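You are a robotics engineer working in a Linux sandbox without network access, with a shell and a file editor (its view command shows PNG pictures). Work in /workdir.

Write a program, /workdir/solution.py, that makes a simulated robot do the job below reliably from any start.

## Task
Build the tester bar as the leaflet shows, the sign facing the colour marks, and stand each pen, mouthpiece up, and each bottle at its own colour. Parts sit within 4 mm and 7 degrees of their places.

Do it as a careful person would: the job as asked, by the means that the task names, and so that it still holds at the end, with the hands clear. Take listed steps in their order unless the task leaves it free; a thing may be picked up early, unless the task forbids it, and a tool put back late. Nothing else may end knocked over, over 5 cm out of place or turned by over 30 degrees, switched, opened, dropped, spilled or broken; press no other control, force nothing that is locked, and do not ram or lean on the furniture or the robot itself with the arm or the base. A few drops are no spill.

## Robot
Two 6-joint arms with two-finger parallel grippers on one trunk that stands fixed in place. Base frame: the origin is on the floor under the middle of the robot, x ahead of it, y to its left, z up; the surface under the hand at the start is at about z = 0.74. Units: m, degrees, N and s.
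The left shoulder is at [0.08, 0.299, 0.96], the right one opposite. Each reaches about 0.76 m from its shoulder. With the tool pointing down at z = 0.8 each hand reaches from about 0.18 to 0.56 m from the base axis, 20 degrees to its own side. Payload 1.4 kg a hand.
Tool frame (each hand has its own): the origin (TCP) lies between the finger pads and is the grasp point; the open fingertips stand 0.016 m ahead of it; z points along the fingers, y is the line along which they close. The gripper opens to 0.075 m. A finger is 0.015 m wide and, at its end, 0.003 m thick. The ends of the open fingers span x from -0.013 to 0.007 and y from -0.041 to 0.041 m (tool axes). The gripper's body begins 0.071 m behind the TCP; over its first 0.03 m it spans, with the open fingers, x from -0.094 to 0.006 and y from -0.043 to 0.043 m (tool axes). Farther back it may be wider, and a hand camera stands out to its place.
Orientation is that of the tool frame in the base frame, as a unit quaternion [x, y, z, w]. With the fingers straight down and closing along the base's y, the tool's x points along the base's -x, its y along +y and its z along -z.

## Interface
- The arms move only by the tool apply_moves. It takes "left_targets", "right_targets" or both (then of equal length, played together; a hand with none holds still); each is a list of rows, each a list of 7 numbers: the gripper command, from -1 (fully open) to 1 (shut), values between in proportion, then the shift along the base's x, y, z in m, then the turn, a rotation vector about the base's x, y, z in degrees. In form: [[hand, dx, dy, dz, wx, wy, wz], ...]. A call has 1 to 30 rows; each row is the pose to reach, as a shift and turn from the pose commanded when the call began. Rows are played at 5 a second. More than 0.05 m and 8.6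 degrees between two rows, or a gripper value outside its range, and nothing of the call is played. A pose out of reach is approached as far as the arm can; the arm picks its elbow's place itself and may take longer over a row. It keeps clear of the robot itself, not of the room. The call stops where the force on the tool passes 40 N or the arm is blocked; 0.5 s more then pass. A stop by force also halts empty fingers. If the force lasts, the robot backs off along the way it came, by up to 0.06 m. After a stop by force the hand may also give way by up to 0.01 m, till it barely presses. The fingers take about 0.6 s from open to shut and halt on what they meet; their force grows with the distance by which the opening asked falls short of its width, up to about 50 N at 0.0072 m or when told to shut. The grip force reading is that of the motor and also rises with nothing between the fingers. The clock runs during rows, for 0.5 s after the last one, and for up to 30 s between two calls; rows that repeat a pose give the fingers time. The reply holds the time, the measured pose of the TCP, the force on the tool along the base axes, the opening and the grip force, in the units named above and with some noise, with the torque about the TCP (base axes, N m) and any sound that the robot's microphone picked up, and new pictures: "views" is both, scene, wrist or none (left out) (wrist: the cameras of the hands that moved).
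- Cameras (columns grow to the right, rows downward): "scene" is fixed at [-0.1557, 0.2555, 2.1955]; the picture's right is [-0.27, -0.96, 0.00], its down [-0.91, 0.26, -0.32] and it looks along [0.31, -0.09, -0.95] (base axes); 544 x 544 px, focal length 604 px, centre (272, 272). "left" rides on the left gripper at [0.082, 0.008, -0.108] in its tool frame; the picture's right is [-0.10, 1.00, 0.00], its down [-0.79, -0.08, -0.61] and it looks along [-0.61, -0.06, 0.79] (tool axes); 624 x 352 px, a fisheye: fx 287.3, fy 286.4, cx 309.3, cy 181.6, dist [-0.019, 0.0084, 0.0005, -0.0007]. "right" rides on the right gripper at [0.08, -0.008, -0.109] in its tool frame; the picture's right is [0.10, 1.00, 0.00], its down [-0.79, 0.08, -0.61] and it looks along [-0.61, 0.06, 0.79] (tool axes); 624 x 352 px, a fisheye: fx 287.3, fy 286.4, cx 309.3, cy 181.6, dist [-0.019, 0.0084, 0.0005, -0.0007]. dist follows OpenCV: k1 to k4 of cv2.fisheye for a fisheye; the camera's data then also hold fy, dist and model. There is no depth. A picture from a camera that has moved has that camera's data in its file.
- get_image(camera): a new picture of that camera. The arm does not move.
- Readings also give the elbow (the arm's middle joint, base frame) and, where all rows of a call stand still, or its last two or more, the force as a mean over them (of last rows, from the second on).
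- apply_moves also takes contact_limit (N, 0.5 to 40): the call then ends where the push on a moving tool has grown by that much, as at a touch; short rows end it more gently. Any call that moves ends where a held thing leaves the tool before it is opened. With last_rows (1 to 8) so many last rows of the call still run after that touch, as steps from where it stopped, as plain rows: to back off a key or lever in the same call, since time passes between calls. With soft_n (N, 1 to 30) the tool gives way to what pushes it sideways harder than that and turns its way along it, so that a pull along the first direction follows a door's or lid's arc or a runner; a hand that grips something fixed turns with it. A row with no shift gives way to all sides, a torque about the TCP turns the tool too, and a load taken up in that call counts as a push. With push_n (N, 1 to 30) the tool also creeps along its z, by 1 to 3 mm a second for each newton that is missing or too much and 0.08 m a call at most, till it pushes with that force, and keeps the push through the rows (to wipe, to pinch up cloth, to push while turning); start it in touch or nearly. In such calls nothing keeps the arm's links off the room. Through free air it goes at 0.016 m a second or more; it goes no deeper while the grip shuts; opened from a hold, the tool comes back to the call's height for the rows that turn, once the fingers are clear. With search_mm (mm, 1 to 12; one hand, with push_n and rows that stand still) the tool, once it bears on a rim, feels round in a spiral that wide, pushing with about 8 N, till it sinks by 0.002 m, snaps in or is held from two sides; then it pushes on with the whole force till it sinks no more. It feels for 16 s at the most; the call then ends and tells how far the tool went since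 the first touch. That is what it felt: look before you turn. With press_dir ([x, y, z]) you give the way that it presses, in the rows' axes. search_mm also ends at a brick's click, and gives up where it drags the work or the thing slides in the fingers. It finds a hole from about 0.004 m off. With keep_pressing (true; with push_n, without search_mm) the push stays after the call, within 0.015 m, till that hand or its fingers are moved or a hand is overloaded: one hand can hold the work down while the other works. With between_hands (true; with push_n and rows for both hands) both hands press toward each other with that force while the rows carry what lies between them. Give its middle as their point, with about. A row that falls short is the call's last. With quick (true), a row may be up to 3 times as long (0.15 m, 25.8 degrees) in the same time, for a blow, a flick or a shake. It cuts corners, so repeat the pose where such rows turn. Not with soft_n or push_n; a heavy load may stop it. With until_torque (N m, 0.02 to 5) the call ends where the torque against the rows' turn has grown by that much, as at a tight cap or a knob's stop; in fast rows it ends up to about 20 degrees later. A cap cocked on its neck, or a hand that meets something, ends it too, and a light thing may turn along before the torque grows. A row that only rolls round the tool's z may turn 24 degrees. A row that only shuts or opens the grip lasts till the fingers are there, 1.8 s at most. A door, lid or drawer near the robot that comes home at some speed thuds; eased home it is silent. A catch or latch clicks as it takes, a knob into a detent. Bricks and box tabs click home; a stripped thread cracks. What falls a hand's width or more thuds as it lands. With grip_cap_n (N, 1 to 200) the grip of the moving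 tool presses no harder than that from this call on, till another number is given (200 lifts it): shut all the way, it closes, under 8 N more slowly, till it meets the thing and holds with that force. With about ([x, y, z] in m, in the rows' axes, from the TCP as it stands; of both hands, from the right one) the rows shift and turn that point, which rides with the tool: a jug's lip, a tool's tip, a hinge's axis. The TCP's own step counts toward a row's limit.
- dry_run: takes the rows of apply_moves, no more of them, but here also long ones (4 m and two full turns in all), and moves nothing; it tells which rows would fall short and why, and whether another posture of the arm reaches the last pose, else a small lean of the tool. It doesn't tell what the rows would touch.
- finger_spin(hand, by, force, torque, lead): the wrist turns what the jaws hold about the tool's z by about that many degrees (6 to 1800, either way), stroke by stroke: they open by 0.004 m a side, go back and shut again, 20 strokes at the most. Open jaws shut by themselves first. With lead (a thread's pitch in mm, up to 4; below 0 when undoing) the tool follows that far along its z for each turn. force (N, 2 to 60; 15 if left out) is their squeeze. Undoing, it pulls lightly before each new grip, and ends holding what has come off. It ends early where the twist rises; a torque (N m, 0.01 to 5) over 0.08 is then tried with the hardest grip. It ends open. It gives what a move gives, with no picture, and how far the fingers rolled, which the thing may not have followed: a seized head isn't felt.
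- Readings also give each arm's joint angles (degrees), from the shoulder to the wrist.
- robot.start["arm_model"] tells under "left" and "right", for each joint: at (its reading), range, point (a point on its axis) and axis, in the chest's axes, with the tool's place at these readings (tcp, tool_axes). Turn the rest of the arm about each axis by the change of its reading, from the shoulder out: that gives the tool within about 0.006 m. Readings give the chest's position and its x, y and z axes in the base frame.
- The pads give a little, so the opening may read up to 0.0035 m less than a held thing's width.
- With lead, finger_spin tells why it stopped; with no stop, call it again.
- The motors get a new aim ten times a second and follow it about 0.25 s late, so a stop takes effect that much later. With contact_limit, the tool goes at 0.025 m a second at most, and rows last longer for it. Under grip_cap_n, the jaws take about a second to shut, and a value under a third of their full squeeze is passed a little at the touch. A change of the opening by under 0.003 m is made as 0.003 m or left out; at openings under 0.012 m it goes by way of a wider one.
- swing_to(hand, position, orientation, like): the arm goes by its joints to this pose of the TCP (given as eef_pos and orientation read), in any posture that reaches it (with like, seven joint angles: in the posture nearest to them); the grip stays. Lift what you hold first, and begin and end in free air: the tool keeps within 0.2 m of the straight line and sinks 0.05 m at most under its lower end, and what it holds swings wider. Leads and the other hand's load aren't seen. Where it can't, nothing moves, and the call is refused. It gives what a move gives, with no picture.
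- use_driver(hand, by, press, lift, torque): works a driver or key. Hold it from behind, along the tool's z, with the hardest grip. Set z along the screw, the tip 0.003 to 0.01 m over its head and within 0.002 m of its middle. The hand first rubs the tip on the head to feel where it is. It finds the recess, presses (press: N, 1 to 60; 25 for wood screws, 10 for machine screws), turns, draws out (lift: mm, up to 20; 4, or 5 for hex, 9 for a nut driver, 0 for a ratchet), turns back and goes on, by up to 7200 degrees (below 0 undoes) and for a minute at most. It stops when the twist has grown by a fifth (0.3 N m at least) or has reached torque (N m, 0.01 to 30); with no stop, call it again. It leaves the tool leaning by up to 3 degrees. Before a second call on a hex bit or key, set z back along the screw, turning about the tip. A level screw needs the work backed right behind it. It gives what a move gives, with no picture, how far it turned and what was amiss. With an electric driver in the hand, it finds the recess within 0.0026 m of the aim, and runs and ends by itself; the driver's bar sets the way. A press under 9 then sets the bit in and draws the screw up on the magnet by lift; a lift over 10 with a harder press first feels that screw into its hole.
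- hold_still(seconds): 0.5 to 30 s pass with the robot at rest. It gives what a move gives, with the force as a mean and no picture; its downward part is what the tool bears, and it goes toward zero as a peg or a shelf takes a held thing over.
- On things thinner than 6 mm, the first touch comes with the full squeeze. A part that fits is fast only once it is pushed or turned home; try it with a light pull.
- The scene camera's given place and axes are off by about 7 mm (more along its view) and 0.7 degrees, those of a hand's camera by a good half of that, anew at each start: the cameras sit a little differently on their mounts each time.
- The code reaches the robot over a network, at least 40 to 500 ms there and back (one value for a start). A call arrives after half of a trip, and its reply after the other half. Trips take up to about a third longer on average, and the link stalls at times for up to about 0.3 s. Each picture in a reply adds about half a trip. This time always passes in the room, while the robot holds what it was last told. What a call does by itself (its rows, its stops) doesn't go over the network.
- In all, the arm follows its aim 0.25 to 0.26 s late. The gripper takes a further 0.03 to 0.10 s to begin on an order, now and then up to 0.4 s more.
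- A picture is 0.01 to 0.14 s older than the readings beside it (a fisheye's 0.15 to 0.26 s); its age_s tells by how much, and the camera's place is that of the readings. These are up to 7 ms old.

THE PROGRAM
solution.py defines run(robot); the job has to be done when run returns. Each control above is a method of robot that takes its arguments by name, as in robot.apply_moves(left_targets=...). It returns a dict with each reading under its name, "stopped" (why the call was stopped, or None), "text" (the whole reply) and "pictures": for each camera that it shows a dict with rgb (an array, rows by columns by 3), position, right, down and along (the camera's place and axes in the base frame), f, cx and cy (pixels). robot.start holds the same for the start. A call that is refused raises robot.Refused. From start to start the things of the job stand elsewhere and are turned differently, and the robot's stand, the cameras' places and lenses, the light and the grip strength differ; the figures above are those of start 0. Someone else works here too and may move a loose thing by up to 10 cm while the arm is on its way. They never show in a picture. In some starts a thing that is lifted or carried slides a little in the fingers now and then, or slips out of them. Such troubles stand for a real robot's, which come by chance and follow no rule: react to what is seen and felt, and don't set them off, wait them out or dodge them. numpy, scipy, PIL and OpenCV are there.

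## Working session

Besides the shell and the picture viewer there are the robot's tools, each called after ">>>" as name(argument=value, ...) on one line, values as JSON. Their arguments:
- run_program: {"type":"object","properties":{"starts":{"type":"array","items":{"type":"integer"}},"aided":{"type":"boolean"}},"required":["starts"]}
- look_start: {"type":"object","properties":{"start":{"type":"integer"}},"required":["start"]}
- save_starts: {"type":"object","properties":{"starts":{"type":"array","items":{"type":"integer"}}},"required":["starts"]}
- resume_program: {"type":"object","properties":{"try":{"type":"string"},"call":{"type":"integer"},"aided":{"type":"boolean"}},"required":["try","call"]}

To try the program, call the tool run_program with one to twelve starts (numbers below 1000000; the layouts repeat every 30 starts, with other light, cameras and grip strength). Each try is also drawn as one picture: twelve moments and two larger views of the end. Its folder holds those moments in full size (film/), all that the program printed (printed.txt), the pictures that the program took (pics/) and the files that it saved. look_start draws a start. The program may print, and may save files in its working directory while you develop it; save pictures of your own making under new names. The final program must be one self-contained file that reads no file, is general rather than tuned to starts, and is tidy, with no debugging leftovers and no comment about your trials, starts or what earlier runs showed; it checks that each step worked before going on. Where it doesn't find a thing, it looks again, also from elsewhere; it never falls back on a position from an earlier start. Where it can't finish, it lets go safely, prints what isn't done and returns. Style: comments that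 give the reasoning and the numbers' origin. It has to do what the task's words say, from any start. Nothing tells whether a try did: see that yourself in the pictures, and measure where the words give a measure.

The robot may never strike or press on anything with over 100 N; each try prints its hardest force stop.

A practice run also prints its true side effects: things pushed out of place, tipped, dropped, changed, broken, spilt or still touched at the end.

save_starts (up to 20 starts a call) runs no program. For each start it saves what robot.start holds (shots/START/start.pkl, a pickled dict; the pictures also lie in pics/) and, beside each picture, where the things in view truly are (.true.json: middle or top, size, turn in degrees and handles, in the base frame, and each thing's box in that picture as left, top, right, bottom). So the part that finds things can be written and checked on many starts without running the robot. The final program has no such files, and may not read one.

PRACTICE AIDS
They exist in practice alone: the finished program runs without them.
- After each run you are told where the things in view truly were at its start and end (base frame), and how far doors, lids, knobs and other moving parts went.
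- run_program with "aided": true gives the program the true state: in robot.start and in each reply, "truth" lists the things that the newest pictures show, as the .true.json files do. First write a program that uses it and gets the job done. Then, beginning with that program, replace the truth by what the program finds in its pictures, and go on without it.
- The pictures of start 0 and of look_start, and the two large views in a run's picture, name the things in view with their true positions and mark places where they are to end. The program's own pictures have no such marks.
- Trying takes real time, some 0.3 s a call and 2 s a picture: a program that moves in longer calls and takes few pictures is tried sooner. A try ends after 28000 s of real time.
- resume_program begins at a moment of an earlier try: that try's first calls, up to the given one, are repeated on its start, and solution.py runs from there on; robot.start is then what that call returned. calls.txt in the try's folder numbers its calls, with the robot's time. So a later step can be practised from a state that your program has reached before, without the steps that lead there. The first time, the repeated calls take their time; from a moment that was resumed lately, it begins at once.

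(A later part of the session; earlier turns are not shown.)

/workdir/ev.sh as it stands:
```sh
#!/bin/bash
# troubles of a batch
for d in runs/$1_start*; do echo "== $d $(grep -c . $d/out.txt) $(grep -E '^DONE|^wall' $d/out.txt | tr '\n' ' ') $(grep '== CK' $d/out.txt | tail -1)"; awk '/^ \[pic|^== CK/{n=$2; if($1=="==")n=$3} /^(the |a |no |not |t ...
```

>>> run_program(starts=[44,45,46,47,48,49,50,51,52,53,54,55], aided=true)

```text
start 44: the program ran to its end; ended at 1042 s after 530 calls; force stops 0; side effects: none; picture: runs/024_start44/film.png
truly, at the start (base frame, m): tester bar base middle [0.376, 0.156, 0.751], turned 99.0 degrees; side panel middle [0.42, 0.498, 0.79], turned -85.0 degrees; side panel middle [0.424, 0.439, 0.79], turned -85.0 degrees; pen shelf middle [0.271, 0.474, 0.757], turned -72.0 degrees; sign middle [0.565, 0.481, 0.79], turned -86.0 degrees; brown tester pen middle [0.55, -0.132, 0.81], turned 110.0 degrees; tobacco tester bottle middle [0.441, -0.278, 0.771], turned 86.0 degrees; green tester pen middle [0.503, -0.006, 0.81], turned 110.0 degrees; menthol tester bottle middle [0.315, -0.077, 0.771], turned 30.0 degrees; yellow tester pen middle [0.565, -0.175, 0.81], turned 110.0 degrees; vanilla tester bottle middle [0.377, -0.051, 0.771], turned 152.0 degrees; red tester pen middle [0.519, -0.048, 0.81], turned 110.0 degrees; cherry tester bottle middle [0.308, -0.141, 0.771], turned 11.0 degrees; blue tester pen middle [0.534, -0.09, 0.81], turned 110.0 degrees; blueberry tester bottle middle [0.383, -0.176, 0.771], turned -25.0 degrees; panel block middle [0.422, 0.469, 0.749], turned -85.0 degrees
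truly, at the end (base frame, m): tester bar base middle [0.37, 0.155, 0.751], turned -27.0 degrees; side panel middle [0.28, 0.225, 0.791], turned -27.0 degrees; side panel middle [0.48, 0.124, 0.791], turned -27.0 degrees; pen shelf middle [0.374, 0.164, 0.812], turned 153.0 degrees; sign middle [0.39, 0.194, 0.845], turned -27.0 degrees; brown tester pen middle [0.302, 0.199, 0.819], turned 165.0 degrees; tobacco tester bottle middle [0.284, 0.162, 0.782], turned 149.0 degrees; green tester pen middle [0.338, 0.182, 0.819], turned 165.0 degrees; menthol tester bottle middle [0.319, 0.144, 0.782], turned 34.0 degrees; yellow tester pen middle [0.374, 0.163, 0.82], turned 154.0 degrees; vanilla tester bottle middle [0.355, 0.126, 0.782], turned 178.0 degrees; red tester pen middle [0.41, 0.147, 0.819], turned 165.0 degrees; cherry tester bottle middle [0.391, 0.108, 0.782], turned 14.0 degrees; blue tester pen middle [0.446, 0.128, 0.819], turned 165.0 degrees; blueberry tester bottle middle [0.427, 0.09, 0.782], turned 14.0 degrees; shelf rest middle [0.271, 0.474, 0.747], turned -72.0 degrees

start 45: the program ran to its end; ended at 1020 s after 522 calls; force stops 0; side effects: none; picture: runs/024_start45/film.png
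truly, at the start (base frame, m): tester bar base middle [0.464, 0.15, 0.751], turned -167.0 degrees; side panel middle [0.448, 0.403, 0.79], turned -72.0 degrees; side panel middle [0.466, 0.346, 0.79], turned -72.0 degrees; pen shelf middle [0.297, 0.457, 0.757], turned -89.0 degrees; sign middle [0.568, 0.484, 0.79], turned -76.0 degrees; brown tester pen middle [0.607, -0.153, 0.81], turned 102.0 degrees; tobacco tester bottle middle [0.443, -0.28, 0.771], turned 20.0 degrees; green tester pen middle [0.579, -0.021, 0.81], turned 102.0 degrees; menthol tester bottle middle [0.296, -0.081, 0.771], turned 84.0 degrees; yellow tester pen middle [0.616, -0.197, 0.81], turned 102.0 degrees; vanilla tester bottle middle [0.557, 0.033, 0.771], turned 94.0 degrees; red tester pen middle [0.589, -0.065, 0.81], turned 102.0 degrees; cherry tester bottle middle [0.308, -0.142, 0.771], turned 60.0 degrees; blue tester pen middle [0.598, -0.109, 0.81], turned 102.0 degrees; blueberry tester bottle middle [0.367, -0.032, 0.771], turned -148.0 degrees; panel block middle [0.457, 0.374, 0.749], turned -72.0 degrees
truly, at the end (base frame, m): tester bar base middle [0.37, 0.15, 0.751], turned -35.0 degrees; side panel middle [0.29, 0.232, 0.791], turned -35.0 degrees; side panel middle [0.474, 0.104, 0.791], turned -35.0 degrees; pen shelf middle [0.375, 0.158, 0.812], turned 145.0 degrees; sign middle [0.394, 0.186, 0.845], turned -35.0 degrees; brown tester pen middle [0.309, 0.204, 0.819], turned 147.0 degrees; tobacco tester bottle middle [0.286, 0.17, 0.782], turned 75.0 degrees; green tester pen middle [0.343, 0.18, 0.819], turned 157.0 degrees; menthol tester bottle middle [0.318, 0.146, 0.782], turned 67.0 degrees; yellow tester pen middle [0.375, 0.158, 0.819], turned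 145.0 degrees; vanilla tester bottle middle [0.351, 0.124, 0.782], turned 113.0 degrees; red tester pen middle [0.409, 0.135, 0.819], turned 156.0 degrees; cherry tester bottle middle [0.384, 0.101, 0.782], turned 55.0 degrees; blue tester pen middle [0.44, 0.113, 0.819], turned 157.0 degrees; blueberry tester bottle middle [0.417, 0.077, 0.782], turned -129.0 degrees; shelf rest middle [0.296, 0.457, 0.747], turned -89.0 degrees

start 46: the program ran to its end; ended at 1124 s after 581 calls; force stops 0; side effects: none; picture: runs/024_start46/film.png
truly, at the start (base frame, m): tester bar base middle [0.394, 0.285, 0.751], turned -5.0 degrees; side panel middle [0.405, 0.53, 0.79], turned -62.0 degrees; side panel middle [0.434, 0.477, 0.79], turned -62.0 degrees; pen shelf middle [0.271, 0.538, 0.757], turned -107.0 degrees; sign middle [0.526, 0.536, 0.79], turned -87.0 degrees; brown tester pen middle [0.576, -0.092, 0.81], turned 115.0 degrees; tobacco tester bottle middle [0.357, -0.178, 0.771], turned 72.0 degrees; green tester pen middle [0.518, 0.03, 0.81], turned 115.0 degrees; menthol tester bottle middle [0.379, 0.018, 0.771], turned 158.0 degrees; yellow tester pen middle [0.595, -0.132, 0.81], turned 115.0 degrees; vanilla tester bottle middle [0.394, 0.119, 0.771], turned 61.0 degrees; red tester pen middle [0.538, -0.01, 0.81], turned 115.0 degrees; cherry tester bottle middle [0.256, 0.005, 0.771], turned -131.0 degrees; blue tester pen middle [0.557, -0.051, 0.81], turned 115.0 degrees; blueberry tester bottle middle [0.447, -0.028, 0.771], turned -77.0 degrees; shelf rest middle [0.271, 0.538, 0.747], turned -107.0 degrees
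truly, at the end (base frame, m): tester bar base middle [0.365, 0.188, 0.751], turned -33.0 degrees; side panel middle [0.284, 0.268, 0.791], turned -33.0 degrees; side panel middle [0.471, 0.146, 0.791], turned -33.0 degrees; pen shelf middle [0.371, 0.196, 0.812], turned 147.0 degrees; sign middle [0.39, 0.225, 0.845], turned -33.0 degrees; brown tester pen middle [0.304, 0.24, 0.819], turned 158.0 degrees; tobacco tester bottle middle [0.281, 0.206, 0.782], turned 93.0 degrees; green tester pen middle [0.337, 0.218, 0.819], turned 159.0 degrees; menthol tester bottle middle [0.315, 0.184, 0.782], turned 168.0 degrees; yellow tester pen middle [0.371, 0.196, 0.819], turned 158.0 degrees; vanilla tester bottle middle [0.348, 0.161, 0.782], turned 33.0 degrees; red tester pen middle [0.404, 0.174, 0.819], turned 158.0 degrees; cherry tester bottle middle [0.382, 0.139, 0.782], turned -146.0 degrees; blue tester pen middle [0.437, 0.152, 0.819], turned 159.0 degrees; blueberry tester bottle middle [0.415, 0.118, 0.782], turned -55.0 degrees; shelf rest middle [0.271, 0.538, 0.747], turned -107.0 degrees

start 47: the program ran to its end; ended at 1434 s after 784 calls; force stops 0; side effects: none; picture: runs/024_start47/film.png
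truly, at the start (base frame, m): tester bar base middle [0.388, 0.11, 0.751], turned 105.0 degrees; side panel middle [0.473, 0.395, 0.79], turned -91.0 degrees; side panel middle [0.472, 0.335, 0.79], turned -91.0 degrees; pen shelf middle [0.38, 0.505, 0.757], turned -93.0 degrees; sign middle [0.588, 0.468, 0.79], turned -81.0 degrees; brown tester pen middle [0.579, -0.222, 0.81], turned 84.0 degrees; tobacco tester bottle middle [0.411, -0.278, 0.771], turned -18.0 degrees; green tester pen middle [0.594, -0.088, 0.81], turned 84.0 degrees; menthol tester bottle middle [0.284, -0.082, 0.771], turned 23.0 degrees; yellow tester pen middle [0.574, -0.267, 0.81], turned 84.0 degrees; vanilla tester bottle middle [0.613, 0.027, 0.771], turned 173.0 degrees; red tester pen middle [0.589, -0.133, 0.81], turned 84.0 degrees; cherry tester bottle middle [0.394, -0.143, 0.771], turned -75.0 degrees; blue tester pen middle [0.584, -0.177, 0.81], turned 84.0 degrees; blueberry tester bottle middle [0.507, -0.069, 0.771], turned -3.0 degrees; shelf rest middle [0.38, 0.505, 0.747], turned -93.0 degrees
truly, at the end (base frame, m): tester bar base middle [0.397, 0.133, 0.751], turned -35.0 degrees; side panel middle [0.317, 0.215, 0.791], turned -35.0 degrees; side panel middle [0.501, 0.088, 0.791], turned -35.0 degrees; pen shelf middle [0.402, 0.142, 0.812], turned 145.0 degrees; sign middle [0.422, 0.169, 0.845], turned -35.0 degrees; brown tester pen middle [0.337, 0.187, 0.819], turned 147.0 degrees; tobacco tester bottle middle [0.312, 0.152, 0.782], turned 37.0 degrees; green tester pen middle [0.369, 0.164, 0.819], turned 157.0 degrees; menthol tester bottle middle [0.345, 0.13, 0.782], turned 7.0 degrees; yellow tester pen middle [0.402, 0.142, 0.82], turned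 134.0 degrees; vanilla tester bottle middle [0.379, 0.107, 0.782], turned -168.0 degrees; red tester pen middle [0.435, 0.118, 0.819], turned 157.0 degrees; cherry tester bottle middle [0.411, 0.084, 0.782], turned -42.0 degrees; blue tester pen middle [0.468, 0.096, 0.819], turned 167.0 degrees; blueberry tester bottle middle [0.445, 0.062, 0.782], turned 30.0 degrees; panel block middle [0.472, 0.365, 0.749], turned -91.0 degrees

start 48: the program ran to its end; ended at 1114 s after 566 calls; force stops 0; side effects: none; picture: runs/024_start48/film.png
truly, at the start (base frame, m): tester bar base middle [0.377, 0.093, 0.751], turned -153.0 degrees; side panel middle [0.413, 0.393, 0.79], turned -96.0 degrees; side panel middle [0.407, 0.334, 0.79], turned -96.0 degrees; pen shelf middle [0.281, 0.371, 0.757], turned -112.0 degrees; sign middle [0.576, 0.343, 0.79], turned -75.0 degrees; brown tester pen middle [0.508, -0.181, 0.81], turned 126.0 degrees; tobacco tester bottle middle [0.296, -0.378, 0.771], turned 114.0 degrees; green tester pen middle [0.428, -0.072, 0.81], turned 126.0 degrees; menthol tester bottle middle [0.27, -0.147, 0.771], turned -145.0 degrees; yellow tester pen middle [0.535, -0.218, 0.81], turned 126.0 degrees; vanilla tester bottle middle [0.301, -0.206, 0.771], turned -122.0 degrees; red tester pen middle [0.455, -0.109, 0.81], turned 126.0 degrees; cherry tester bottle middle [0.23, -0.237, 0.771], turned -149.0 degrees; blue tester pen middle [0.482, -0.145, 0.81], turned 126.0 degrees; blueberry tester bottle middle [0.347, -0.201, 0.771], turned 126.0 degrees; shelf rest middle [0.281, 0.371, 0.747], turned -112.0 degrees
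truly, at the end (base frame, m): tester bar base middle [0.374, 0.115, 0.751], turned -43.0 degrees; side panel middle [0.307, 0.208, 0.791], turned -43.0 degrees; side panel middle [0.472, 0.055, 0.791], turned -43.0 degrees; pen shelf middle [0.381, 0.123, 0.812], turned 137.0 degrees; sign middle [0.404, 0.148, 0.845], turned -43.0 degrees; brown tester pen middle [0.322, 0.177, 0.819], turned 174.0 degrees; tobacco tester bottle middle [0.294, 0.147, 0.782], turned -151.0 degrees; green tester pen middle [0.351, 0.15, 0.819], turned 148.0 degrees; menthol tester bottle middle [0.323, 0.119, 0.782], turned -170.0 degrees; yellow tester pen middle [0.38, 0.123, 0.819], turned 160.0 degrees; vanilla tester bottle middle [0.353, 0.092, 0.782], turned -134.0 degrees; red tester pen middle [0.41, 0.095, 0.819], turned 148.0 degrees; cherry tester bottle middle [0.381, 0.064, 0.782], turned 7.0 degrees; blue tester pen middle [0.439, 0.068, 0.819], turned 148.0 degrees; blueberry tester bottle middle [0.411, 0.037, 0.782], turned 126.0 degrees; shelf rest middle [0.281, 0.371, 0.747], turned -112.0 degrees

start 49: the program ran to its end; ended at 1519 s after 790 calls; force stops 0; side effects: none; picture: runs/024_start49/film.png
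truly, at the start (base frame, m): tester bar base middle [0.351, 0.228, 0.751], turned 10.0 degrees; side panel middle [0.353, 0.526, 0.79], turned -84.0 degrees; side panel middle [0.359, 0.466, 0.79], turned -84.0 degrees; pen shelf middle [0.228, 0.46, 0.757], turned -99.0 degrees; sign middle [0.443, 0.468, 0.79], turned -92.0 degrees; brown tester pen middle [0.509, -0.124, 0.81], turned 104.0 degrees; tobacco tester bottle middle [0.399, -0.175, 0.771], turned -16.0 degrees; green tester pen middle [0.476, 0.007, 0.81], turned 104.0 degrees; menthol tester bottle middle [0.227, -0.146, 0.771], turned 7.0 degrees; yellow tester pen middle [0.52, -0.167, 0.81], turned 104.0 degrees; vanilla tester bottle middle [0.398, -0.07, 0.771], turned -87.0 degrees; red tester pen middle [0.487, -0.037, 0.81], turned 104.0 degrees; cherry tester bottle middle [0.393, -0.228, 0.771], turned -31.0 degrees; blue tester pen middle [0.498, -0.08, 0.81], turned 104.0 degrees; blueberry tester bottle middle [0.198, -0.068, 0.771], turned -151.0 degrees; shelf rest middle [0.228, 0.46, 0.747], turned -99.0 degrees
truly, at the end (base frame, m): tester bar base middle [0.352, 0.135, 0.751], turned -34.0 degrees; side panel middle [0.271, 0.216, 0.791], turned -34.0 degrees; side panel middle [0.457, 0.091, 0.791], turned -34.0 degrees; pen shelf middle [0.358, 0.144, 0.812], turned 146.0 degrees; sign middle [0.376, 0.172, 0.845], turned -34.0 degrees; brown tester pen middle [0.291, 0.187, 0.819], turned 158.0 degrees; tobacco tester bottle middle [0.268, 0.153, 0.782], turned 27.0 degrees; green tester pen middle [0.324, 0.165, 0.819], turned 158.0 degrees; menthol tester bottle middle [0.302, 0.131, 0.782], turned -32.0 degrees; yellow tester pen middle [0.358, 0.143, 0.819],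 turned 146.0 degrees; vanilla tester bottle middle [0.335, 0.108, 0.782], turned -65.0 degrees; red tester pen middle [0.391, 0.121, 0.819], turned 158.0 degrees; cherry tester bottle middle [0.367, 0.086, 0.782], turned 15.0 degrees; blue tester pen middle [0.424, 0.099, 0.819], turned 169.0 degrees; blueberry tester bottle middle [0.401, 0.064, 0.782], turned -93.0 degrees; shelf rest middle [0.228, 0.46, 0.747], turned -99.0 degrees

start 50: the program ran to its end; ended at 1104 s after 530 calls; force stops 0; side effects: none; picture: runs/024_start50/film.png
truly, at the start (base frame, m): tester bar base middle [0.466, 0.16, 0.751], turned -160.0 degrees; side panel middle [0.468, 0.475, 0.79], turned -113.0 degrees; side panel middle [0.444, 0.42, 0.79], turned -113.0 degrees; pen shelf middle [0.324, 0.434, 0.757], turned -72.0 degrees; sign middle [0.581, 0.463, 0.79], turned -92.0 degrees; brown tester pen middle [0.599, -0.166, 0.81], turned 88.0 degrees; tobacco tester bottle middle [0.398, -0.247, 0.771], turned 81.0 degrees; green tester pen middle [0.603, -0.031, 0.81], turned 88.0 degrees; menthol tester bottle middle [0.391, -0.071, 0.771], turned 133.0 degrees; yellow tester pen middle [0.598, -0.211, 0.81], turned 88.0 degrees; vanilla tester bottle middle [0.495, 0.002, 0.771], turned -96.0 degrees; red tester pen middle [0.602, -0.076, 0.81], turned 88.0 degrees; cherry tester bottle middle [0.38, -0.195, 0.771], turned -83.0 degrees; blue tester pen middle [0.601, -0.121, 0.81], turned 88.0 degrees; blueberry tester bottle middle [0.448, -0.044, 0.771], turned 26.0 degrees; shelf rest middle [0.324, 0.434, 0.747], turned -72.0 degrees
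truly, at the end (base frame, m): tester bar base middle [0.351, 0.174, 0.751], turned -34.0 degrees; side panel middle [0.27, 0.254, 0.791], turned -34.0 degrees; side panel middle [0.456, 0.129, 0.791], turned -34.0 degrees; pen shelf middle [0.356, 0.182, 0.812], turned 146.0 degrees; sign middle [0.375, 0.21, 0.845], turned -34.0 degrees; brown tester pen middle [0.29, 0.226, 0.819], turned 158.0 degrees; tobacco tester bottle middle [0.267, 0.192, 0.782], turned 126.0 degrees; green tester pen middle [0.324, 0.205, 0.819], turned 146.0 degrees; menthol tester bottle middle [0.3, 0.17, 0.782], turned 152.0 degrees; yellow tester pen middle [0.357, 0.182, 0.819], turned 134.0 degrees; vanilla tester bottle middle [0.333, 0.147, 0.782], turned -76.0 degrees; red tester pen middle [0.389, 0.159, 0.819], turned 158.0 degrees; cherry tester bottle middle [0.366, 0.125, 0.782], turned -50.0 degrees; blue tester pen middle [0.422, 0.137, 0.819], turned 159.0 degrees; blueberry tester bottle middle [0.4, 0.103, 0.782], turned 47.0 degrees; shelf rest middle [0.324, 0.434, 0.747], turned -72.0 degrees

start 51: the program ran to its end; ended at 1705 s after 731 calls; force stops 0; side effects: none; picture: runs/024_start51/film.png
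truly, at the start (base frame, m): tester bar base middle [0.499, 0.22, 0.751], turned -135.0 degrees; side panel middle [0.514, 0.471, 0.79], turned -94.0 degrees; side panel middle [0.51, 0.411, 0.79], turned -94.0 degrees; pen shelf middle [0.374, 0.536, 0.757], turned -78.0 degrees; sign middle [0.64, 0.539, 0.79], turned -94.0 degrees; brown tester pen middle [0.639, -0.124, 0.81], turned 78.0 degrees; tobacco tester bottle middle [0.519, -0.118, 0.771], turned -64.0 degrees; green tester pen middle [0.668, 0.008, 0.81], turned 78.0 degrees; menthol tester bottle middle [0.404, 0.037, 0.771], turned 56.0 degrees; yellow tester pen middle [0.63, -0.168, 0.81], turned 78.0 degrees; vanilla tester bottle middle [0.485, 0.047, 0.771], turned 16.0 degrees; red tester pen middle [0.658, -0.036, 0.81], turned 78.0 degrees; cherry tester bottle middle [0.407, -0.144, 0.771], turned -145.0 degrees; blue tester pen middle [0.649, -0.08, 0.81], turned 78.0 degrees; blueberry tester bottle middle [0.445, -0.03, 0.771], turned -3.0 degrees; panel block middle [0.512, 0.441, 0.749], turned -94.0 degrees
truly, at the end (base frame, m): tester bar base middle [0.409, 0.224, 0.751], turned -91.0 degrees; side panel middle [0.433, 0.335, 0.791], turned -91.0 degrees; side panel middle [0.429, 0.111, 0.791], turned -91.0 degrees; pen shelf middle [0.419, 0.224, 0.812], turned 89.0 degrees; sign middle [0.452, 0.222, 0.845], turned -91.0 degrees; brown tester pen middle [0.421, 0.304, 0.82], turned 106.0 degrees; tobacco tester bottle middle [0.378, 0.304, 0.782], turned -18.0 degrees; green tester pen middle [0.42, 0.264, 0.819], turned 100.0 degrees; menthol tester bottle middle [0.377, 0.264, 0.782], turned -159.0 degrees; yellow tester pen middle [0.419, 0.224, 0.819], turned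 68.0 degrees; vanilla tester bottle middle [0.377, 0.224, 0.782], turned 3.0 degrees; red tester pen middle [0.419, 0.184, 0.819], turned 101.0 degrees; cherry tester bottle middle [0.377, 0.184, 0.782], turned -94.0 degrees; blue tester pen middle [0.418, 0.144, 0.82], turned 115.0 degrees; blueberry tester bottle middle [0.375, 0.144, 0.782], turned 32.0 degrees; shelf rest middle [0.374, 0.536, 0.747], turned -78.0 degrees

start 52: the program ran to its end; ended at 1124 s after 514 calls; force stops 0; side effects: none; picture: runs/024_start52/film.png
truly, at the start (base frame, m): tester bar base middle [0.481, 0.095, 0.751], turned 144.0 degrees; side panel middle [0.444, 0.377, 0.79], turned -69.0 degrees; side panel middle [0.465, 0.321, 0.79], turned -69.0 degrees; pen shelf middle [0.326, 0.436, 0.757], turned -98.0 degrees; sign middle [0.582, 0.401, 0.79], turned -92.0 degrees; brown tester pen middle [0.559, -0.24, 0.81], turned 90.0 degrees; tobacco tester bottle middle [0.36, -0.338, 0.771], turned -19.0 degrees; green tester pen middle [0.56, -0.105, 0.81], turned 90.0 degrees; menthol tester bottle middle [0.339, -0.067, 0.771], turned 24.0 degrees; yellow tester pen middle [0.559, -0.285, 0.81], turned 90.0 degrees; vanilla tester bottle middle [0.405, -0.069, 0.771], turned -83.0 degrees; red tester pen middle [0.56, -0.15, 0.81], turned 90.0 degrees; cherry tester bottle middle [0.335, -0.246, 0.771], turned 152.0 degrees; blue tester pen middle [0.56, -0.195, 0.81], turned 90.0 degrees; blueberry tester bottle middle [0.451, -0.191, 0.771], turned 51.0 degrees; shelf rest middle [0.326, 0.436, 0.747], turned -98.0 degrees
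truly, at the end (base frame, m): tester bar base middle [0.367, 0.152, 0.751], turned -36.0 degrees; side panel middle [0.29, 0.236, 0.791], turned -36.0 degrees; side panel middle [0.471, 0.104, 0.791], turned -36.0 degrees; pen shelf middle [0.373, 0.161, 0.812], turned 144.0 degrees; sign middle [0.393, 0.188, 0.845], turned -36.0 degrees; brown tester pen middle [0.309, 0.208, 0.819], turned 155.0 degrees; tobacco tester bottle middle [0.284, 0.174, 0.782], turned 47.0 degrees; green tester pen middle [0.341, 0.184, 0.819], turned 155.0 degrees; menthol tester bottle middle [0.316, 0.151, 0.782], turned 30.0 degrees; yellow tester pen middle [0.373, 0.16, 0.819], turned 144.0 degrees; vanilla tester bottle middle [0.348, 0.126, 0.782], turned -64.0 degrees; red tester pen middle [0.405, 0.137, 0.819], turned 156.0 degrees; cherry tester bottle middle [0.381, 0.103, 0.782], turned 158.0 degrees; blue tester pen middle [0.438, 0.114, 0.819], turned 156.0 degrees; blueberry tester bottle middle [0.413, 0.079, 0.782], turned 94.0 degrees; shelf rest middle [0.326, 0.436, 0.747], turned -98.0 degrees

start 53: the program ran to its end; ended at 992 s after 524 calls; force stops 0; side effects: none; picture: runs/024_start53/film.png
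truly, at the start (base frame, m): tester bar base middle [0.462, 0.143, 0.751], turned 12.0 degrees; side panel middle [0.423, 0.522, 0.79], turned -106.0 degrees; side panel middle [0.406, 0.464, 0.79], turned -106.0 degrees; pen shelf middle [0.258, 0.47, 0.757], turned -82.0 degrees; sign middle [0.55, 0.394, 0.79], turned -76.0 degrees; brown tester pen middle [0.549, -0.138, 0.81], turned 95.0 degrees; tobacco tester bottle middle [0.356, -0.284, 0.771], turned -7.0 degrees; green tester pen middle [0.538, -0.003, 0.81], turned 95.0 degrees; menthol tester bottle middle [0.327, -0.057, 0.771], turned 101.0 degrees; yellow tester pen middle [0.553, -0.183, 0.81], turned 95.0 degrees; vanilla tester bottle middle [0.274, 0.068, 0.771], turned -158.0 degrees; red tester pen middle [0.542, -0.048, 0.81], turned 95.0 degrees; cherry tester bottle middle [0.345, -0.201, 0.771], turned -155.0 degrees; blue tester pen middle [0.546, -0.093, 0.81], turned 95.0 degrees; blueberry tester bottle middle [0.448, -0.104, 0.771], turned 3.0 degrees; shelf rest middle [0.258, 0.47, 0.747], turned -82.0 degrees
truly, at the end (base frame, m): tester bar base middle [0.371, 0.146, 0.751], turned -32.0 degrees; side panel middle [0.288, 0.224, 0.791], turned -32.0 degrees; side panel middle [0.477, 0.104, 0.791], turned -32.0 degrees; pen shelf middle [0.377, 0.155, 0.812], turned 148.0 degrees; sign middle [0.394, 0.183, 0.845], turned -32.0 degrees; brown tester pen middle [0.309, 0.197, 0.819], turned 160.0 degrees; tobacco tester bottle middle [0.286, 0.162, 0.782], turned 51.0 degrees; green tester pen middle [0.343, 0.176, 0.819], turned 160.0 degrees; menthol tester bottle middle [0.32, 0.141, 0.782], turned 98.0 degrees; yellow tester pen middle [0.376, 0.154, 0.819], turned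 136.0 degrees; vanilla tester bottle middle [0.354, 0.119, 0.782], turned -173.0 degrees; red tester pen middle [0.41, 0.133, 0.819], turned 160.0 degrees; cherry tester bottle middle [0.388, 0.097, 0.782], turned -146.0 degrees; blue tester pen middle [0.444, 0.112, 0.819], turned 160.0 degrees; blueberry tester bottle middle [0.421, 0.075, 0.782], turned 36.0 degrees; shelf rest middle [0.258, 0.47, 0.747], turned -82.0 degrees

start 54: the program ran to its end; ended at 1424 s after 708 calls; force stops 0; side effects: none; picture: runs/024_start54/film.png
truly, at the start (base frame, m): tester bar base middle [0.445, 0.255, 0.751], turned 7.0 degrees; side panel middle [0.413, 0.44, 0.79], turned -94.0 degrees; side panel middle [0.409, 0.38, 0.79], turned -94.0 degrees; pen shelf middle [0.28, 0.508, 0.757], turned -106.0 degrees; sign middle [0.577, 0.501, 0.79], turned -88.0 degrees; brown tester pen middle [0.6, -0.1, 0.81], turned 102.0 degrees; tobacco tester bottle middle [0.389, -0.137, 0.771], turned 64.0 degrees; green tester pen middle [0.572, 0.032, 0.81], turned 102.0 degrees; menthol tester bottle middle [0.382, 0.078, 0.771], turned 1.0 degrees; yellow tester pen middle [0.609, -0.144, 0.81], turned 102.0 degrees; vanilla tester bottle middle [0.402, 0.014, 0.771], turned -149.0 degrees; red tester pen middle [0.582, -0.012, 0.81], turned 102.0 degrees; cherry tester bottle middle [0.236, -0.134, 0.771], turned 136.0 degrees; blue tester pen middle [0.591, -0.056, 0.81], turned 102.0 degrees; blueberry tester bottle middle [0.283, -0.06, 0.771], turned -9.0 degrees; panel block middle [0.411, 0.41, 0.749], turned -94.0 degrees
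truly, at the end (base frame, m): tester bar base middle [0.389, 0.214, 0.751], turned -28.0 degrees; side panel middle [0.3, 0.287, 0.791], turned -28.0 degrees; side panel middle [0.497, 0.181, 0.791], turned -28.0 degrees; pen shelf middle [0.393, 0.224, 0.812], turned 152.0 degrees; sign middle [0.409, 0.253, 0.845], turned -28.0 degrees; brown tester pen middle [0.322, 0.261, 0.819], turned 164.0 degrees; tobacco tester bottle middle [0.303, 0.224, 0.782], turned 95.0 degrees; green tester pen middle [0.357, 0.243, 0.819], turned -160.0 degrees; menthol tester bottle middle [0.338, 0.204, 0.782], turned 14.0 degrees; yellow tester pen middle [0.393, 0.223, 0.819], turned 152.0 degrees; vanilla tester bottle middle [0.374, 0.186, 0.782], turned -123.0 degrees; red tester pen middle [0.428, 0.204, 0.819], turned 164.0 degrees; cherry tester bottle middle [0.408, 0.167, 0.782], turned 101.0 degrees; blue tester pen middle [0.463, 0.185, 0.819], turned 163.0 degrees; blueberry tester bottle middle [0.444, 0.149, 0.782], turned -20.0 degrees; panel block middle [0.41, 0.41, 0.749], turned -95.0 degrees

start 55: the program ran to its end; ended at 1124 s after 550 calls; force stops 0; side effects: none; picture: runs/024_start55/film.png
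truly, at the start (base frame, m): tester bar base middle [0.353, 0.149, 0.751], turned 6.0 degrees; side panel middle [0.433, 0.428, 0.79], turned -96.0 degrees; side panel middle [0.427, 0.369, 0.79], turned -96.0 degrees; pen shelf middle [0.261, 0.404, 0.757], turned -73.0 degrees; sign middle [0.561, 0.371, 0.79], turned -75.0 degrees; brown tester pen middle [0.602, -0.148, 0.81], turned 99.0 degrees; tobacco tester bottle middle [0.417, -0.177, 0.771], turned 87.0 degrees; green tester pen middle [0.58, -0.015, 0.81], turned 99.0 degrees; menthol tester bottle middle [0.303, -0.011, 0.771], turned -10.0 degrees; yellow tester pen middle [0.609, -0.193, 0.81], turned 99.0 degrees; vanilla tester bottle middle [0.477, -0.046, 0.771], turned -45.0 degrees; red tester pen middle [0.587, -0.06, 0.81], turned 99.0 degrees; cherry tester bottle middle [0.334, -0.123, 0.771], turned 116.0 degrees; blue tester pen middle [0.595, -0.104, 0.81], turned 99.0 degrees; blueberry tester bottle middle [0.379, -0.104, 0.771], turned 29.0 degrees; pen block middle [0.595, -0.104, 0.754], turned -81.0 degrees
truly, at the end (base frame, m): tester bar base middle [0.369, 0.132, 0.751], turned -30.0 degrees; side panel middle [0.282, 0.207, 0.791], turned -30.0 degrees; side panel middle [0.477, 0.096, 0.791], turned -29.0 degrees; pen shelf middle [0.373, 0.141, 0.812], turned 151.0 degrees; sign middle [0.391, 0.17, 0.845], turned -30.0 degrees; brown tester pen middle [0.304, 0.18, 0.819], turned 162.0 degrees; tobacco tester bottle middle [0.283, 0.144, 0.782], turned 123.0 degrees; green tester pen middle [0.338, 0.16, 0.819], turned 162.0 degrees; menthol tester bottle middle [0.318, 0.125, 0.782], turned -10.0 degrees; yellow tester pen middle [0.373, 0.141, 0.819], turned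 150.0 degrees; vanilla tester bottle middle [0.353, 0.105, 0.782], turned -21.0 degrees; red tester pen middle [0.408, 0.121, 0.819], turned 163.0 degrees; cherry tester bottle middle [0.387, 0.084, 0.782], turned 128.0 degrees; blue tester pen middle [0.443, 0.102, 0.819], turned 163.0 degrees; blueberry tester bottle middle [0.422, 0.065, 0.782], turned 54.0 degrees; shelf rest middle [0.261, 0.404, 0.747], turned -73.0 degrees
```

```bash
cd /workdir && ./ev.sh 024; ls runs/024_start44 | head -20; ls runs | tail -5
```

```text
== runs/024_start44 426 DONE 14 True wall 2290  == CK 530 end cpu 307
== runs/024_start45 422 DONE 14 True wall 2277  == CK 522 end cpu 304
   15: the base has moved
== runs/024_start46 436 DONE 14 True wall 2421  == CK 581 end cpu 321
== runs/024_start47 575 DONE 14 True wall 3049  == CK 784 end cpu 390
== runs/024_start48 436 DONE 14 True wall 2376  == CK 566 end cpu 316
== runs/024_start49 567 DONE 14 True wall 2967  == CK 790 end cpu 379
   37: the base has moved
   56: the panel block has moved
   123: the shelf rest has moved
   695: the yellow bottle does not go in
== runs/024_start50 424 DONE 14 True wall 2289  == CK 530 end cpu 303
   139: the sign block has moved
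== runs/024_start51 513 DONE 14 True wall 3290  == CK 731 end cpu 616
   9: the fingers missed the green bottle
   21: the base has moved
   644: the green bottle is not where it was
== runs/024_start52 431 DONE 14 True wall 2344  == CK 514 end cpu 281
== runs/024_start53 407 DONE 14 True wall 2139  == CK 524 end cpu 276
== runs/024_start54 496 DONE 14 True wall 2897  == CK 708 end cpu 503
   144: a pose is out of reach
   648: the brown bottle is not where it was
== runs/024_start55 429 DONE 14 True wall 2375  == CK 550 end cpu 301
calls.txt
ck_127.pkl
ck_15.pkl
ck_171.pkl
ck_206.pkl
ck_244.pkl
ck_29.pkl
ck_291.pkl
ck_339.pkl
ck_384.pkl
ck_412.pkl
ck_438.pkl
ck_464.pkl
ck_490.pkl
ck_5.pkl
ck_523.pkl
ck_529.pkl
ck_530.pkl
ck_55.pkl
ck_9.pkl
024_start51
024_start52
024_start53
024_start54
024_start55
```

```bash
cd /workdir && cat lg.py; python3 lg.py 024.51 0 40 | cut -c1-220; echo ......; python3 lg.py 024.51 615 680 | cut -c1-220
```

```text
import sys,re
run,a,b=sys.argv[1],int(sys.argv[2]),int(sys.argv[3])
if '_' not in run: run=run.replace('.','_start')
n=0; out=''
for l in open(f'/workdir/runs/{run}/out.txt'):
    m=re.match(r' \[pic (\d+) (\w)',l) or re.match(r'== CK (\d+) ()',l)
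    if m: n=int(m[1])
    if not a<=n<=b or re.match(r'(left|right)_|time_s',l): continue
    if m and m[2]: out+=f'#{m[1]}{m[2]} '; continue
    if 'jump?' in l and len(sys.argv)<5:
        out+=re.sub(r' +jump\?.*','',l.rstrip()); continue
    l=re.sub(r'(\d\.\d{3})\d+',r'\1',l); l=re.sub(r'array|[(),\']|observe \w+ |True ','',l); l=re.sub(r' +',' ',l).replace('[ ','[').replace(' ]',']').replace('. ',' ').replace('.]',']')
    out+=l[:230].rstrip()+'\n'
print(out)
calibrate left [0.93 0.91] [-1.9 -0 3.8 0 -0 0.2]
calibrate right [0.79 0.94] [2.3 0.5 -0.4 -0.1 0 -0.1]
#3s leaflet 0.61; base 0.92; panel block 0.86; shelf rest 0.8; sign block 0.72; pen block 0.84; yellow 0.78; red 0.78; blue 0.67; green 0.6; brown 0.81; way 35 miss 3 [pic 5 right t=52]
unseen []
== CK 5 next side panel cpu 75
[green 102 red 163 blue 175 brown 175 yellow 184]
[brown 223 green 226 yellow 197 red 262 blue 232]
== CK 5 next side panel cpu 75
slide 11 [0.396 0.161] -90 1
 way 35 miss 3 [pic 7 right t=85]
approach 0.93 0.002 0.219
#9r approach 0.89 0.003 0.321
width 0.0
the fingers missed the green bottle
== CK 15 next side panel cpu 102
slide 11 [0.393 0.246] -60 0
 way 13 miss 1 [pic 19 left t=131]
approach 0.98 0.027 0.939
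#21l the base has moved
== CK 22 next side panel cpu 121
slide 7 [0.397 0.223] -89 0
 way 13 miss 2 [pic 25 left t=159]
approach 0.99 0.000 0.110
#27l approach 0.97 0.001 0.322
base depth -0.000
base width 0.061 0.06
#35l == CK 35 next side panel cpu 142
plan side panel 0.139 left 1 0 0
 way 0 miss 3 [pic 37 left t=188]
approach 0.9 0.010 0.622
#39l approach 0.92 0.010 0.740
width 0.005
 way 9 miss 2 [pic 45 right t=211]

......
#618l obs base 0.90 [0.82 0.65] [-1.3 -13.8 38.4] [0.4 -0.6] -0.0 T [0 -14 39] 1
#626r #627l obs base 0.90 [0.76 0.71] [0.7 1.6 15.1] [-0.1 -0.7] -0.3 T [2 1 16] 1
#631l obs base 0.91 [0.75] [0 -0.4 14.5] [-0.1 -0.6] -0.3 T [1 0 16] 1
 creep 10 [[0.2 -0.2 -5.3]]
 push [[-0.9 -0.4 -1.1]]
#635r #636l obs base 0.90 [0.85 0.66] [-0.2 0.1 -0.1] [0 0.1] -0.0 T [1 0 1] 2
#639r placed 0.62 [-0.5 0.3 0.2] [-1.1 0.4] -0.0 T [1 0 0] 0
== CK 639 next green bottle cpu 349
plan green bottle 2.138 left 1 28 0
 way 0 miss 0 [pic 642 left t=1430]
approach False 0.36 0.0 0.0
#644l  way 22 miss 1 [pic 646 left t=1439]
 way 22 miss 1 [pic 648 left t=1445]
 way 21 miss 2 [pic 650 left t=1452]
the green bottle is not where it was
== CK 651 next green bottle cpu 357
#655s green 0.69; way 23 miss 2 [pic 658 left t=1512]
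== CK 658 next green bottle cpu 578
plan green bottle 9.109 left 1 0 4
 way 35 miss 1 [pic 660 left t=1517]
approach 0.94 0.002 0.561
#662l approach 0.94 0.002 1.189
width 0.013
 way 1 miss 4 [pic 669 right t=1549]
#670l obs base 0.84 [0.84 0.85] [5.4 -21.2 28.8] [0.2 0.3] 22.0 T [7 -21 30] 1
#673r #674l obs base 0.83 [0.85] [1.6 0.4 13.6] [-0.2 -0.1] 21.9 T [3 0 15] 1
```

```bash
cd /workdir && cat src/45_rig.py
```

```text
# ---------------------------------------------------------------- the robot as a whole

# The plate under the shoulders and the mast, as dry runs tell them; the robot stops its arms some 15 mm short of them.
BODY = [box((-400, 160), span(0, 400), (600, 860), DARK), box((-400, -35), span(0, 60), (600, 1800), DARK)]
ROOMY = 25 * MM  # clearance on the way: twice what the arm strays from its line
SURE = 0.72  # with so many of its edges shown, a thing is not sought elsewhere


class Rig:
    """Both arms, their cameras and what they have seen."""

    def __init__(self, robot):
        self.robot, self.bench = robot, Bench()
        self.arms = [Arm(self, side) for side in SIDES]
        self.hands = [self.bench.add(Node("plate", None, shift(0.015, 0, 0.01), BODY[:1]))]  # ahead by the scene camera's error
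        self.hands += [body for arm in self.arms for body in self.bench.family(arm.palm) + arm.links]
        table = self.bench.table
        self.overhead = Node("camera", table, inverse(table.world) @ camera_pose(robot.start["pictures"]["scene"]))

    def call(self, name, **arguments):
        try:
            reply = getattr(self.robot, name)(**arguments)
        except self.robot.Refused as refusal:
            raise Trouble(f"the robot refused a move: {refusal}") from refusal
        for arm in self.arms:
            arm.read(reply)
        return reply

    def other(self, arm):
        return self.arms[1 - self.arms.index(arm)]

    # ------------------------------------------------------------ room to move

    def obstacles(self, ignore=()):
        """The things on the table, each as its middle, its radius, its inverse pose and its hull."""
        return [(body.middle, body.radius, inverse(body.world), body.hull)
                for body in self.bench.bodies() if self.bench.table in body.lineage() and body not in ignore]

    def clearance(self, arm, q, opening, obstacles, load=None, floor=TABLE_Z, body=11 * MM):
        """Distance, up to 60 mm, of an arm in a posture from the obstacles, the table and, less a margin, the robot's body.

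        The hand may come 15 mm nearer to its own upper arm, as that distance is known better."""
        points, radii = arm.spheres(q, opening, load)
        as_read = apply(forward(arm.side, q - arm.joints.offsets) @ inverse(forward(arm.side, q)), points[ELBOW:])
        least = min([0.06, (points[:, 2] - radii).min() - floor,
                     (cdist(points[:ELBOW], points[WRIST:]) - radii[:ELBOW, None] - radii[WRIST:]).min() + 15 * MM]
                    + [(solid.distance(as_read) - radii[ELBOW:]).min() - body for solid in BODY])
        for centre, radius, view, hull in obstacles:
            near = np.sum((points - centre) ** 2, 1) < (radius + least + radii) ** 2
            if near.any():
                least = min(least, (hull.distance(apply(view, points[near])) - radii[near]).min())
        return least

    def gap(self, arm, q, other_q):
        """Distance between one arm in a posture and the other arm in its own, less what the robot itself keeps."""
        (a, ra), (b, rb) = (one.spheres(posture, one.grip, one.load) for one, posture in ((arm, q), (self.other(arm), other_q)))
        some_a, some_b = ((r > 0) | (np.arange(len(r)) % 8 == 0) for r in (ra, rb))
        return (cdist(a[some_a], b[some_b]) - ra[some_a, None] - rb[some_b]).min() - 32 * MM

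    def route(self, arm, goal, detours=0):
        """The first of ever higher ways to a posture, or of so many random detours, that is roomy, else the roomiest.

        Returns the room that it has to spare, and its postures."""
        def climb(q, height, radius):
            """Postures straight up and in. The last is held for a moment, as the trailing arm would cut the corner."""
            T = forward(arm.side, q)
            out = np.r_[T[:2, 3] - shoulder(arm.side)[:2], 0]
            move = [0, 0, max(height - T[2, 3], 0)] - out * max(1 - radius / np.linalg.norm(out), 0)
            poses = np.array([shift(*part * move) @ T for part in (0.25, 0.5, 0.75, 1, 1, 1)])
            return list(np.clip(arm.solve(poses), JOINT_MIN + 4, JOINT_MAX - 4))

        def room(q):
            """The robot watches over its body itself, so that needs less; it is not to outweigh the things."""
            return np.array([self.clearance(arm, q, arm.grip, obstacles, arm.load, body=-3 * MM), self.gap(arm, q, other)])

        def spare(way, to_beat):
            least = 1.0
            for a, b in zip([start, *way], way):
                for q in np.linspace(a, b, int(np.ceil(np.abs((b - a) * [1, 1, 1, 0.6, 0.6, 0.3]).sum() / 3.5)) + 1)[1:]:
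                    # Near its ends a way cannot have much more room than the ends have.
                    here = forward(arm.side, q)[:3, 3]
                    need = np.min([0.8 * end - 2 * MM + 0.15 * np.linalg.norm(here - at) for at, end in ends], 0)
                    least = min(least, *room(q) - np.minimum(need, ROOMY))
                    if least < to_beat:
                        return least
            return least

        start, obstacles, other = arm.joints.angles, self.obstacles(), self.other(arm).joints.angles
        ends = [(forward(arm.side, q)[:3, 3], room(q)) for q in (start, goal)]
        best = spare([goal], -1), [goal]
        vias, via_spare = np.linspace(start, goal, 4)[1:3], best[0]
        for lift in (0.88, 0.6), (0.93, 0.55), (0.98, 0.5), (0.98, 0.4), (1.03, 0.42), (1.08, 0.35), (1.05, 0.27):
            if best[0] < 0:
                way = [*climb(start, *lift), *climb(goal, *lift)[::-1], goal]
                best = max(best, (spare(way, best[0]), way), key=first)
        for _ in range(detours):
            if best[0] < 0:
                noise = self.bench.random.normal(0, 9, 6) + self.bench.random.normal(0, 6, (2, 6))
                way = [*np.repeat(np.clip(vias + noise, JOINT_MIN + 4, JOINT_MAX - 4), 3, 0), goal]
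                via_spare, vias = max((via_spare, vias), (spare(way, via_spare), np.array(way[:6:3])), key=first)
                best = max(best, (via_spare, [*np.repeat(vias, 3, 0), goal]), key=first)
        return best

    def travel(self, arm, goal):
        """Go to a posture on a clear way; the other arm makes room if it has to."""
        spare, way = self.route(arm, goal)
        other = self.other(arm)
        if spare < 0 or self.gap(arm, goal, other.joints.angles) < 2 * ROOMY:
            self.park(other)
            spare, way = self.route(arm, goal, 200)
        if spare < -0.5 * ROOMY:
            raise Trouble(f"the {arm.side} arm finds no clear way")
        arm.follow(way)
        miss = apart(arm.tool, forward(arm.side, goal))[0]
        DEBUG(f"   way {spare / MM:.0f} miss {miss / MM:.0f}", end="")
        if miss > 0.02:  # twice what sag and friction account for
            arm.relax()
            arm.line(shift(z=0.03) @ arm.tool)
            raise Trouble(f"something holds the {arm.side} hand back")

    def park(self, arm, outward=15):
        """Draw an arm in, above all things, and turn it outward."""
        yaw = SIDES[arm.side] * outward
        goal = arm.solve(hand(apply(flat(*shoulder(arm.side)[:2], yaw), (0.24, 0, 1.02)), yaw, 10))
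        if np.abs(goal - arm.joints.angles).max() > 5:
            arm.follow(self.route(arm, goal, 200)[1])

    def in_sight(self, eye, target, middles, radii):
        """Whether the line from a camera to a point passes some spheres by, but for its last 4 cm."""
        line = target - eye
        along = np.clip((middles - eye) @ unit(line), 0, np.linalg.norm(line) - 0.04)
        return (np.linalg.norm(middles - eye - np.outer(along, unit(line)), axis=1) - radii).min() > 6 * MM

    def viewpoints(self, arm, target, distance, toward, busy=()):
        """Postures from which the hand's camera sees a point, best first.

        Best is at that distance, along one of those headings and 45 degrees down. The other arm may be in any
        busy posture. The lens is so wide that the hand may point past the target, which often makes room."""
        ranges = np.array([(-100, 100), (15, 65), (-60, 60), (-42, 42), (13, 25), (0.9, 2.4)])
        yaw, down, roll, skew, gaze, far = self.bench.random.uniform(*ranges.T, (5000, 6)).T
        yaw += heading(arm.side, target)
        sight = Rotation.from_euler("ZYX", np.c_[yaw, down, roll], degrees=True)
        poses = np.tile(np.eye(4), (len(yaw), 1, 1))
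        # The line of sight leans from the tool's z toward the fingers by gaze, so that it passes beyond their tips.
        poses[:, :3, :3] = (sight * Rotation.from_euler("ZY", np.c_[skew, gaze - 90], degrees=True)).as_matrix() @ DOWN[:3, :3]
        eyes = target - sight.apply((distance, 0, 0)) * far[:, None]
        poses[:, :3, 3] = eyes - poses[:, :3, :3] @ arm.camera.local[:3, 3]
        postures, aside = arm.solve(poses), np.abs(wrap(yaw[:, None] - np.ravel(toward))).min(1)
        costs = strain(postures) + 2.5 * far + (aside / 35) ** 2 + ((down - 45) / 25) ** 2 + (skew / 35) ** 2 + ((gaze - 22) / 12) ** 2
        obstacles, other = self.obstacles(), self.other(arm)
        things = [body for body in self.bench.bodies() if self.bench.table in body.lineage()]
        screens = [other.spheres(posture, other.width) for posture in busy[1:3]]
        order = np.argsort(costs)[:np.isfinite(costs).sum()]
        for q, eye in zip(postures[order], eyes[order]):
            if (all(self.in_sight(eye, target, *screen) for screen in screens)
                    and self.clearance(arm, q, arm.grip, obstacles, arm.load) > 1.5 * ROOMY
                    and all(self.gap(arm, q, posture) > ROOMY for posture in busy)
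                    and cast(things, eye, unit(target - eye)[None])[0][0] > np.linalg.norm(target - eye) - 0.025
                    and self.in_sight(eye, target, *[a[:WRIST] for a in arm.spheres(q, 0)])):
                yield q

    def face(self, arm, target, distance, toward):
        """Bring a hand's camera to one of the best viewpoints. Returns whether that worked."""
        for q in itertools.islice(self.viewpoints(arm, target, distance, toward), 4):
            with contextlib.suppress(Trouble):
                self.travel(arm, q)
                return True
        return False

    # ------------------------------------------------------------ seeing

    def picture(self, arm=None):
        """A new picture of a hand's camera or, with no arm, of the scene camera."""
        name = arm.side if arm else "scene"
        picture = Picture(self.robot.get_image(camera=name)["pictures"][name], arm.camera if arm else self.overhead)
        if arm and not arm.calibrated and not arm.held:
            self.calibrate(arm, picture)
        return picture

    def locate(self, picture, root, slack=None, frame=None, gain=0.04):
        """Fit a thing, with all that hangs on it, to a picture. Returns the share of its edges that it shows.

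        It is tried where it is believed to be, and moved within some slack if that gains enough edges."""
        bench = self.bench
        family = bench.family(root)
        best = bench.fit(picture, family)
        if best[0][None] < 0.94 - gain:
            tight = bench.covariance.copy()
            if slack is not None:
                bench.loosen(root, slack, frame)
            step = bench.align(picture, root, self.hands)
            moved = best if step is None else bench.fit(picture, family, step)
            if gain > 0.05: DEBUG('   jump?', label(root), round(best[0][None], 2), round(moved[0][None], 2), ((moved[1] - best[1])[root.slots] / spread(1, 1)).round().astype(int))
            best = moved if moved[0][None] > best[0][None] + gain else best
            bench.covariance = tight
        self.shares = best[0]
        if self.shares[None] >= SHOWN:
            bench.accept(*best[1:])
        return self.shares[None]

    def borne_out(self, picture, thing):
        """Whether a picture's colours speak against a thing's being 8 mm off. Over an empty place the votes are near 0."""
        moves = [shift(*8 * MM * np.array(way) @ thing.world[:3, :3]) for way in ((1, 0, 0), (-1, 0, 0), (0, 1, 0), (0, -1, 0))]
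        return np.mean([self.bench.vote(picture, thing, move, self.hands) for move in moves]) < -0.28

    def calibrate(self, arm, picture):
        """Tell how a camera sits from the fingers in its picture, if both can be made out there.

        A fit can lock on to one finger alone, so it is begun from all over the camera's range of error."""
        bench, fits = self.bench, []
        for offset in itertools.product((-4, 0, 4), (-4, 0, 4), (-10, -5, 0, 5, 10)):
            step = np.zeros(len(bench.covariance))
            step[arm.camera.slots[:3]] = np.array(offset) * MM
            fits.append(bench.fit(picture, list(arm.fingers.values()), step))
        shares, *best = max(fits, key=lambda fit: fit[0][None])
        arm.calibrated = all(shares[finger] >= 0.65 for finger in arm.fingers.values())
        DEBUG("calibrate", arm.side, [round(shares[finger], 2) for finger in arm.fingers.values()], (best[0][arm.camera.slots] / spread(1, 1)).round(1))
        if arm.calibrated:
            bench.accept(*best)

    def in_view(self, picture, root):
        """Whether a picture should show enough of a thing's edges to place it by."""
        return len(Edges(picture, self.bench.bodies(), self.bench.family(root)).owner) >= 30

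    def edge_on(self, picture, part):
        """Whether a picture shows a plate within 20 degrees of edge-on, which tells little of where it is."""
        size = np.ptp(part.corners, axis=0)
        toward = unit(apply(inverse(part.world), picture.camera.world[:3, 3]) - part.centre)
        return size.min() < 8 * MM and abs(toward[size.argmin()]) < 0.35

    def find(self, picture, root):
        """Place a thing that stands on the table, even if someone has moved it. Returns whether that worked."""
        bench = self.bench
        bench.loosen(root, *on_table(root, 0.5, 0.2))
        for part in bench.family(root)[1:]:  # parts rattle in their holes
            bench.loosen(part, spread((0.2, 0.2, 0.05), (0.2, 0.2, 0.05)))
        before = bench.snapshot()
        share = self.locate(picture, root, *on_table(root, 8, 4))
        best, shares = bench.snapshot(), self.shares

        def try_at(world, gain):
            nonlocal best, share, shares
            bench.recall(before)
            bench.stand(root, world, 5, 2.5)
            better = self.locate(picture, root) > max(share + gain, SHOWN)
            if better:
                DEBUG("   moved?", label(root), round(share, 2), round(self.shares[None], 2), apart(world, root.parent.world @ best[0][root]))
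                best, share, shares = bench.snapshot(), self.shares[None], self.shares
            bench.recall(best)
            return better

        if share < SURE:
            yaws = [0] if root.name == "bottle" and not root.fallen else np.arange(-48, 49, 12)
            for score, world in bench.search(picture, root, root.middle[:2], (0.115, 0.115), yaws, 2):
                if score > MATCH:
                    try_at(world, 0.08)
        # A row of holes or pens shows most of its edges even when it is taken to lie some places off.
        for move in [shift(k * PITCHES[root.name] * MM) for k in (-1, 1) if root.name in PITCHES]:
            while bench.vote(picture, root, move, self.hands) > 0.25 and try_at(root.world @ move, -0.1):
                pass
        self.shares = shares
        if share >= SHOWN and root.fallen and not self.borne_out(picture, root):  # among so many poses, edges may fit by chance
            bench.recall(before)
            return False
        return share >= SHOWN

    def look_at(self, root, arm, picture=None, aside=0):
        """Place a thing with a hand's camera: from where it is and, failing that, from elsewhere."""
        if picture and self.find(picture, root):
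            return picture
        family = self.bench.family(root)
        target = np.mean([body.middle for body in family], 0)
        for turn_ in (0, 40, -40):
            if self.face(arm, target, 0.27, heading(arm.side, target) + aside + turn_):
                picture = self.picture(arm)
                if self.find(picture, root):
                    return picture
        self.bench.lose(root)
        raise Trouble(f"the {label(root)} is not where it was")
```

```bash
cd /workdir && sed -n 1,25p runs/024_start51/calls.txt | cut -c1-200; ls runs/024_start51/o0[0-2]*.jpg runs/024_start51/o6[45]*.jpg; cat mont.py; cat runs/024_start51/printed.txt | head
```

```text
1 8.2 s apply_moves
2 16.8 s apply_moves
3 17.1 s get_image
4 52.3 s apply_moves
5 52.6 s get_image
6 85.2 s apply_moves
7 85.6 s get_image
8 89.4 s apply_moves
9 89.8 s get_image
10 92.7 s apply_moves
11 94.2 s apply_moves
12 96.0 s apply_moves
13 97.3 s apply_moves
14 101.2 s apply_moves
15 102.6 s hold_still
16 121.0 s apply_moves
17 126.3 s apply_moves
18 131.1 s apply_moves
19 131.5 s get_image
20 134.9 s apply_moves
21 135.3 s get_image
22 137.1 s hold_still
23 157.0 s apply_moves
24 159.4 s apply_moves
25 159.7 s get_image
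runs/024_start51/o003.jpg
runs/024_start51/o005.jpg
runs/024_start51/o007.jpg
runs/024_start51/o009.jpg
runs/024_start51/o019.jpg
runs/024_start51/o021.jpg
runs/024_start51/o025.jpg
runs/024_start51/o027.jpg
runs/024_start51/o642.jpg
runs/024_start51/o644.jpg
runs/024_start51/o646.jpg
runs/024_start51/o648.jpg
runs/024_start51/o650.jpg
runs/024_start51/o655.jpg
runs/024_start51/o658.jpg
import pickle, numpy as np, cv2, json
ims=[]
for s in range(30):
    d=pickle.load(open(f'shots/{s}/start.pkl','rb'))
    im=d['pictures']['scene']['rgb'][...,::-1].copy()
    cv2.putText(im,str(s),(5,25),0,0.9,(0,0,255),2)
    ims.append(im)
for k in range(5):
    m=np.vstack([np.hstack(ims[k*6+r*3:k*6+r*3+3]) for r in range(2)])
    cv2.imwrite(f'v/mont{k}.png',m)
d=pickle.load(open(f'shots/1/start.pkl','rb'))
im=d['pictures']['scene']['rgb'][...,::-1]
cv2.imwrite('v/s1.png',cv2.resize(im[80:360,80:390],None,fx=4.5,fy=4.5,interpolation=cv2.INTER_CUBIC))
```

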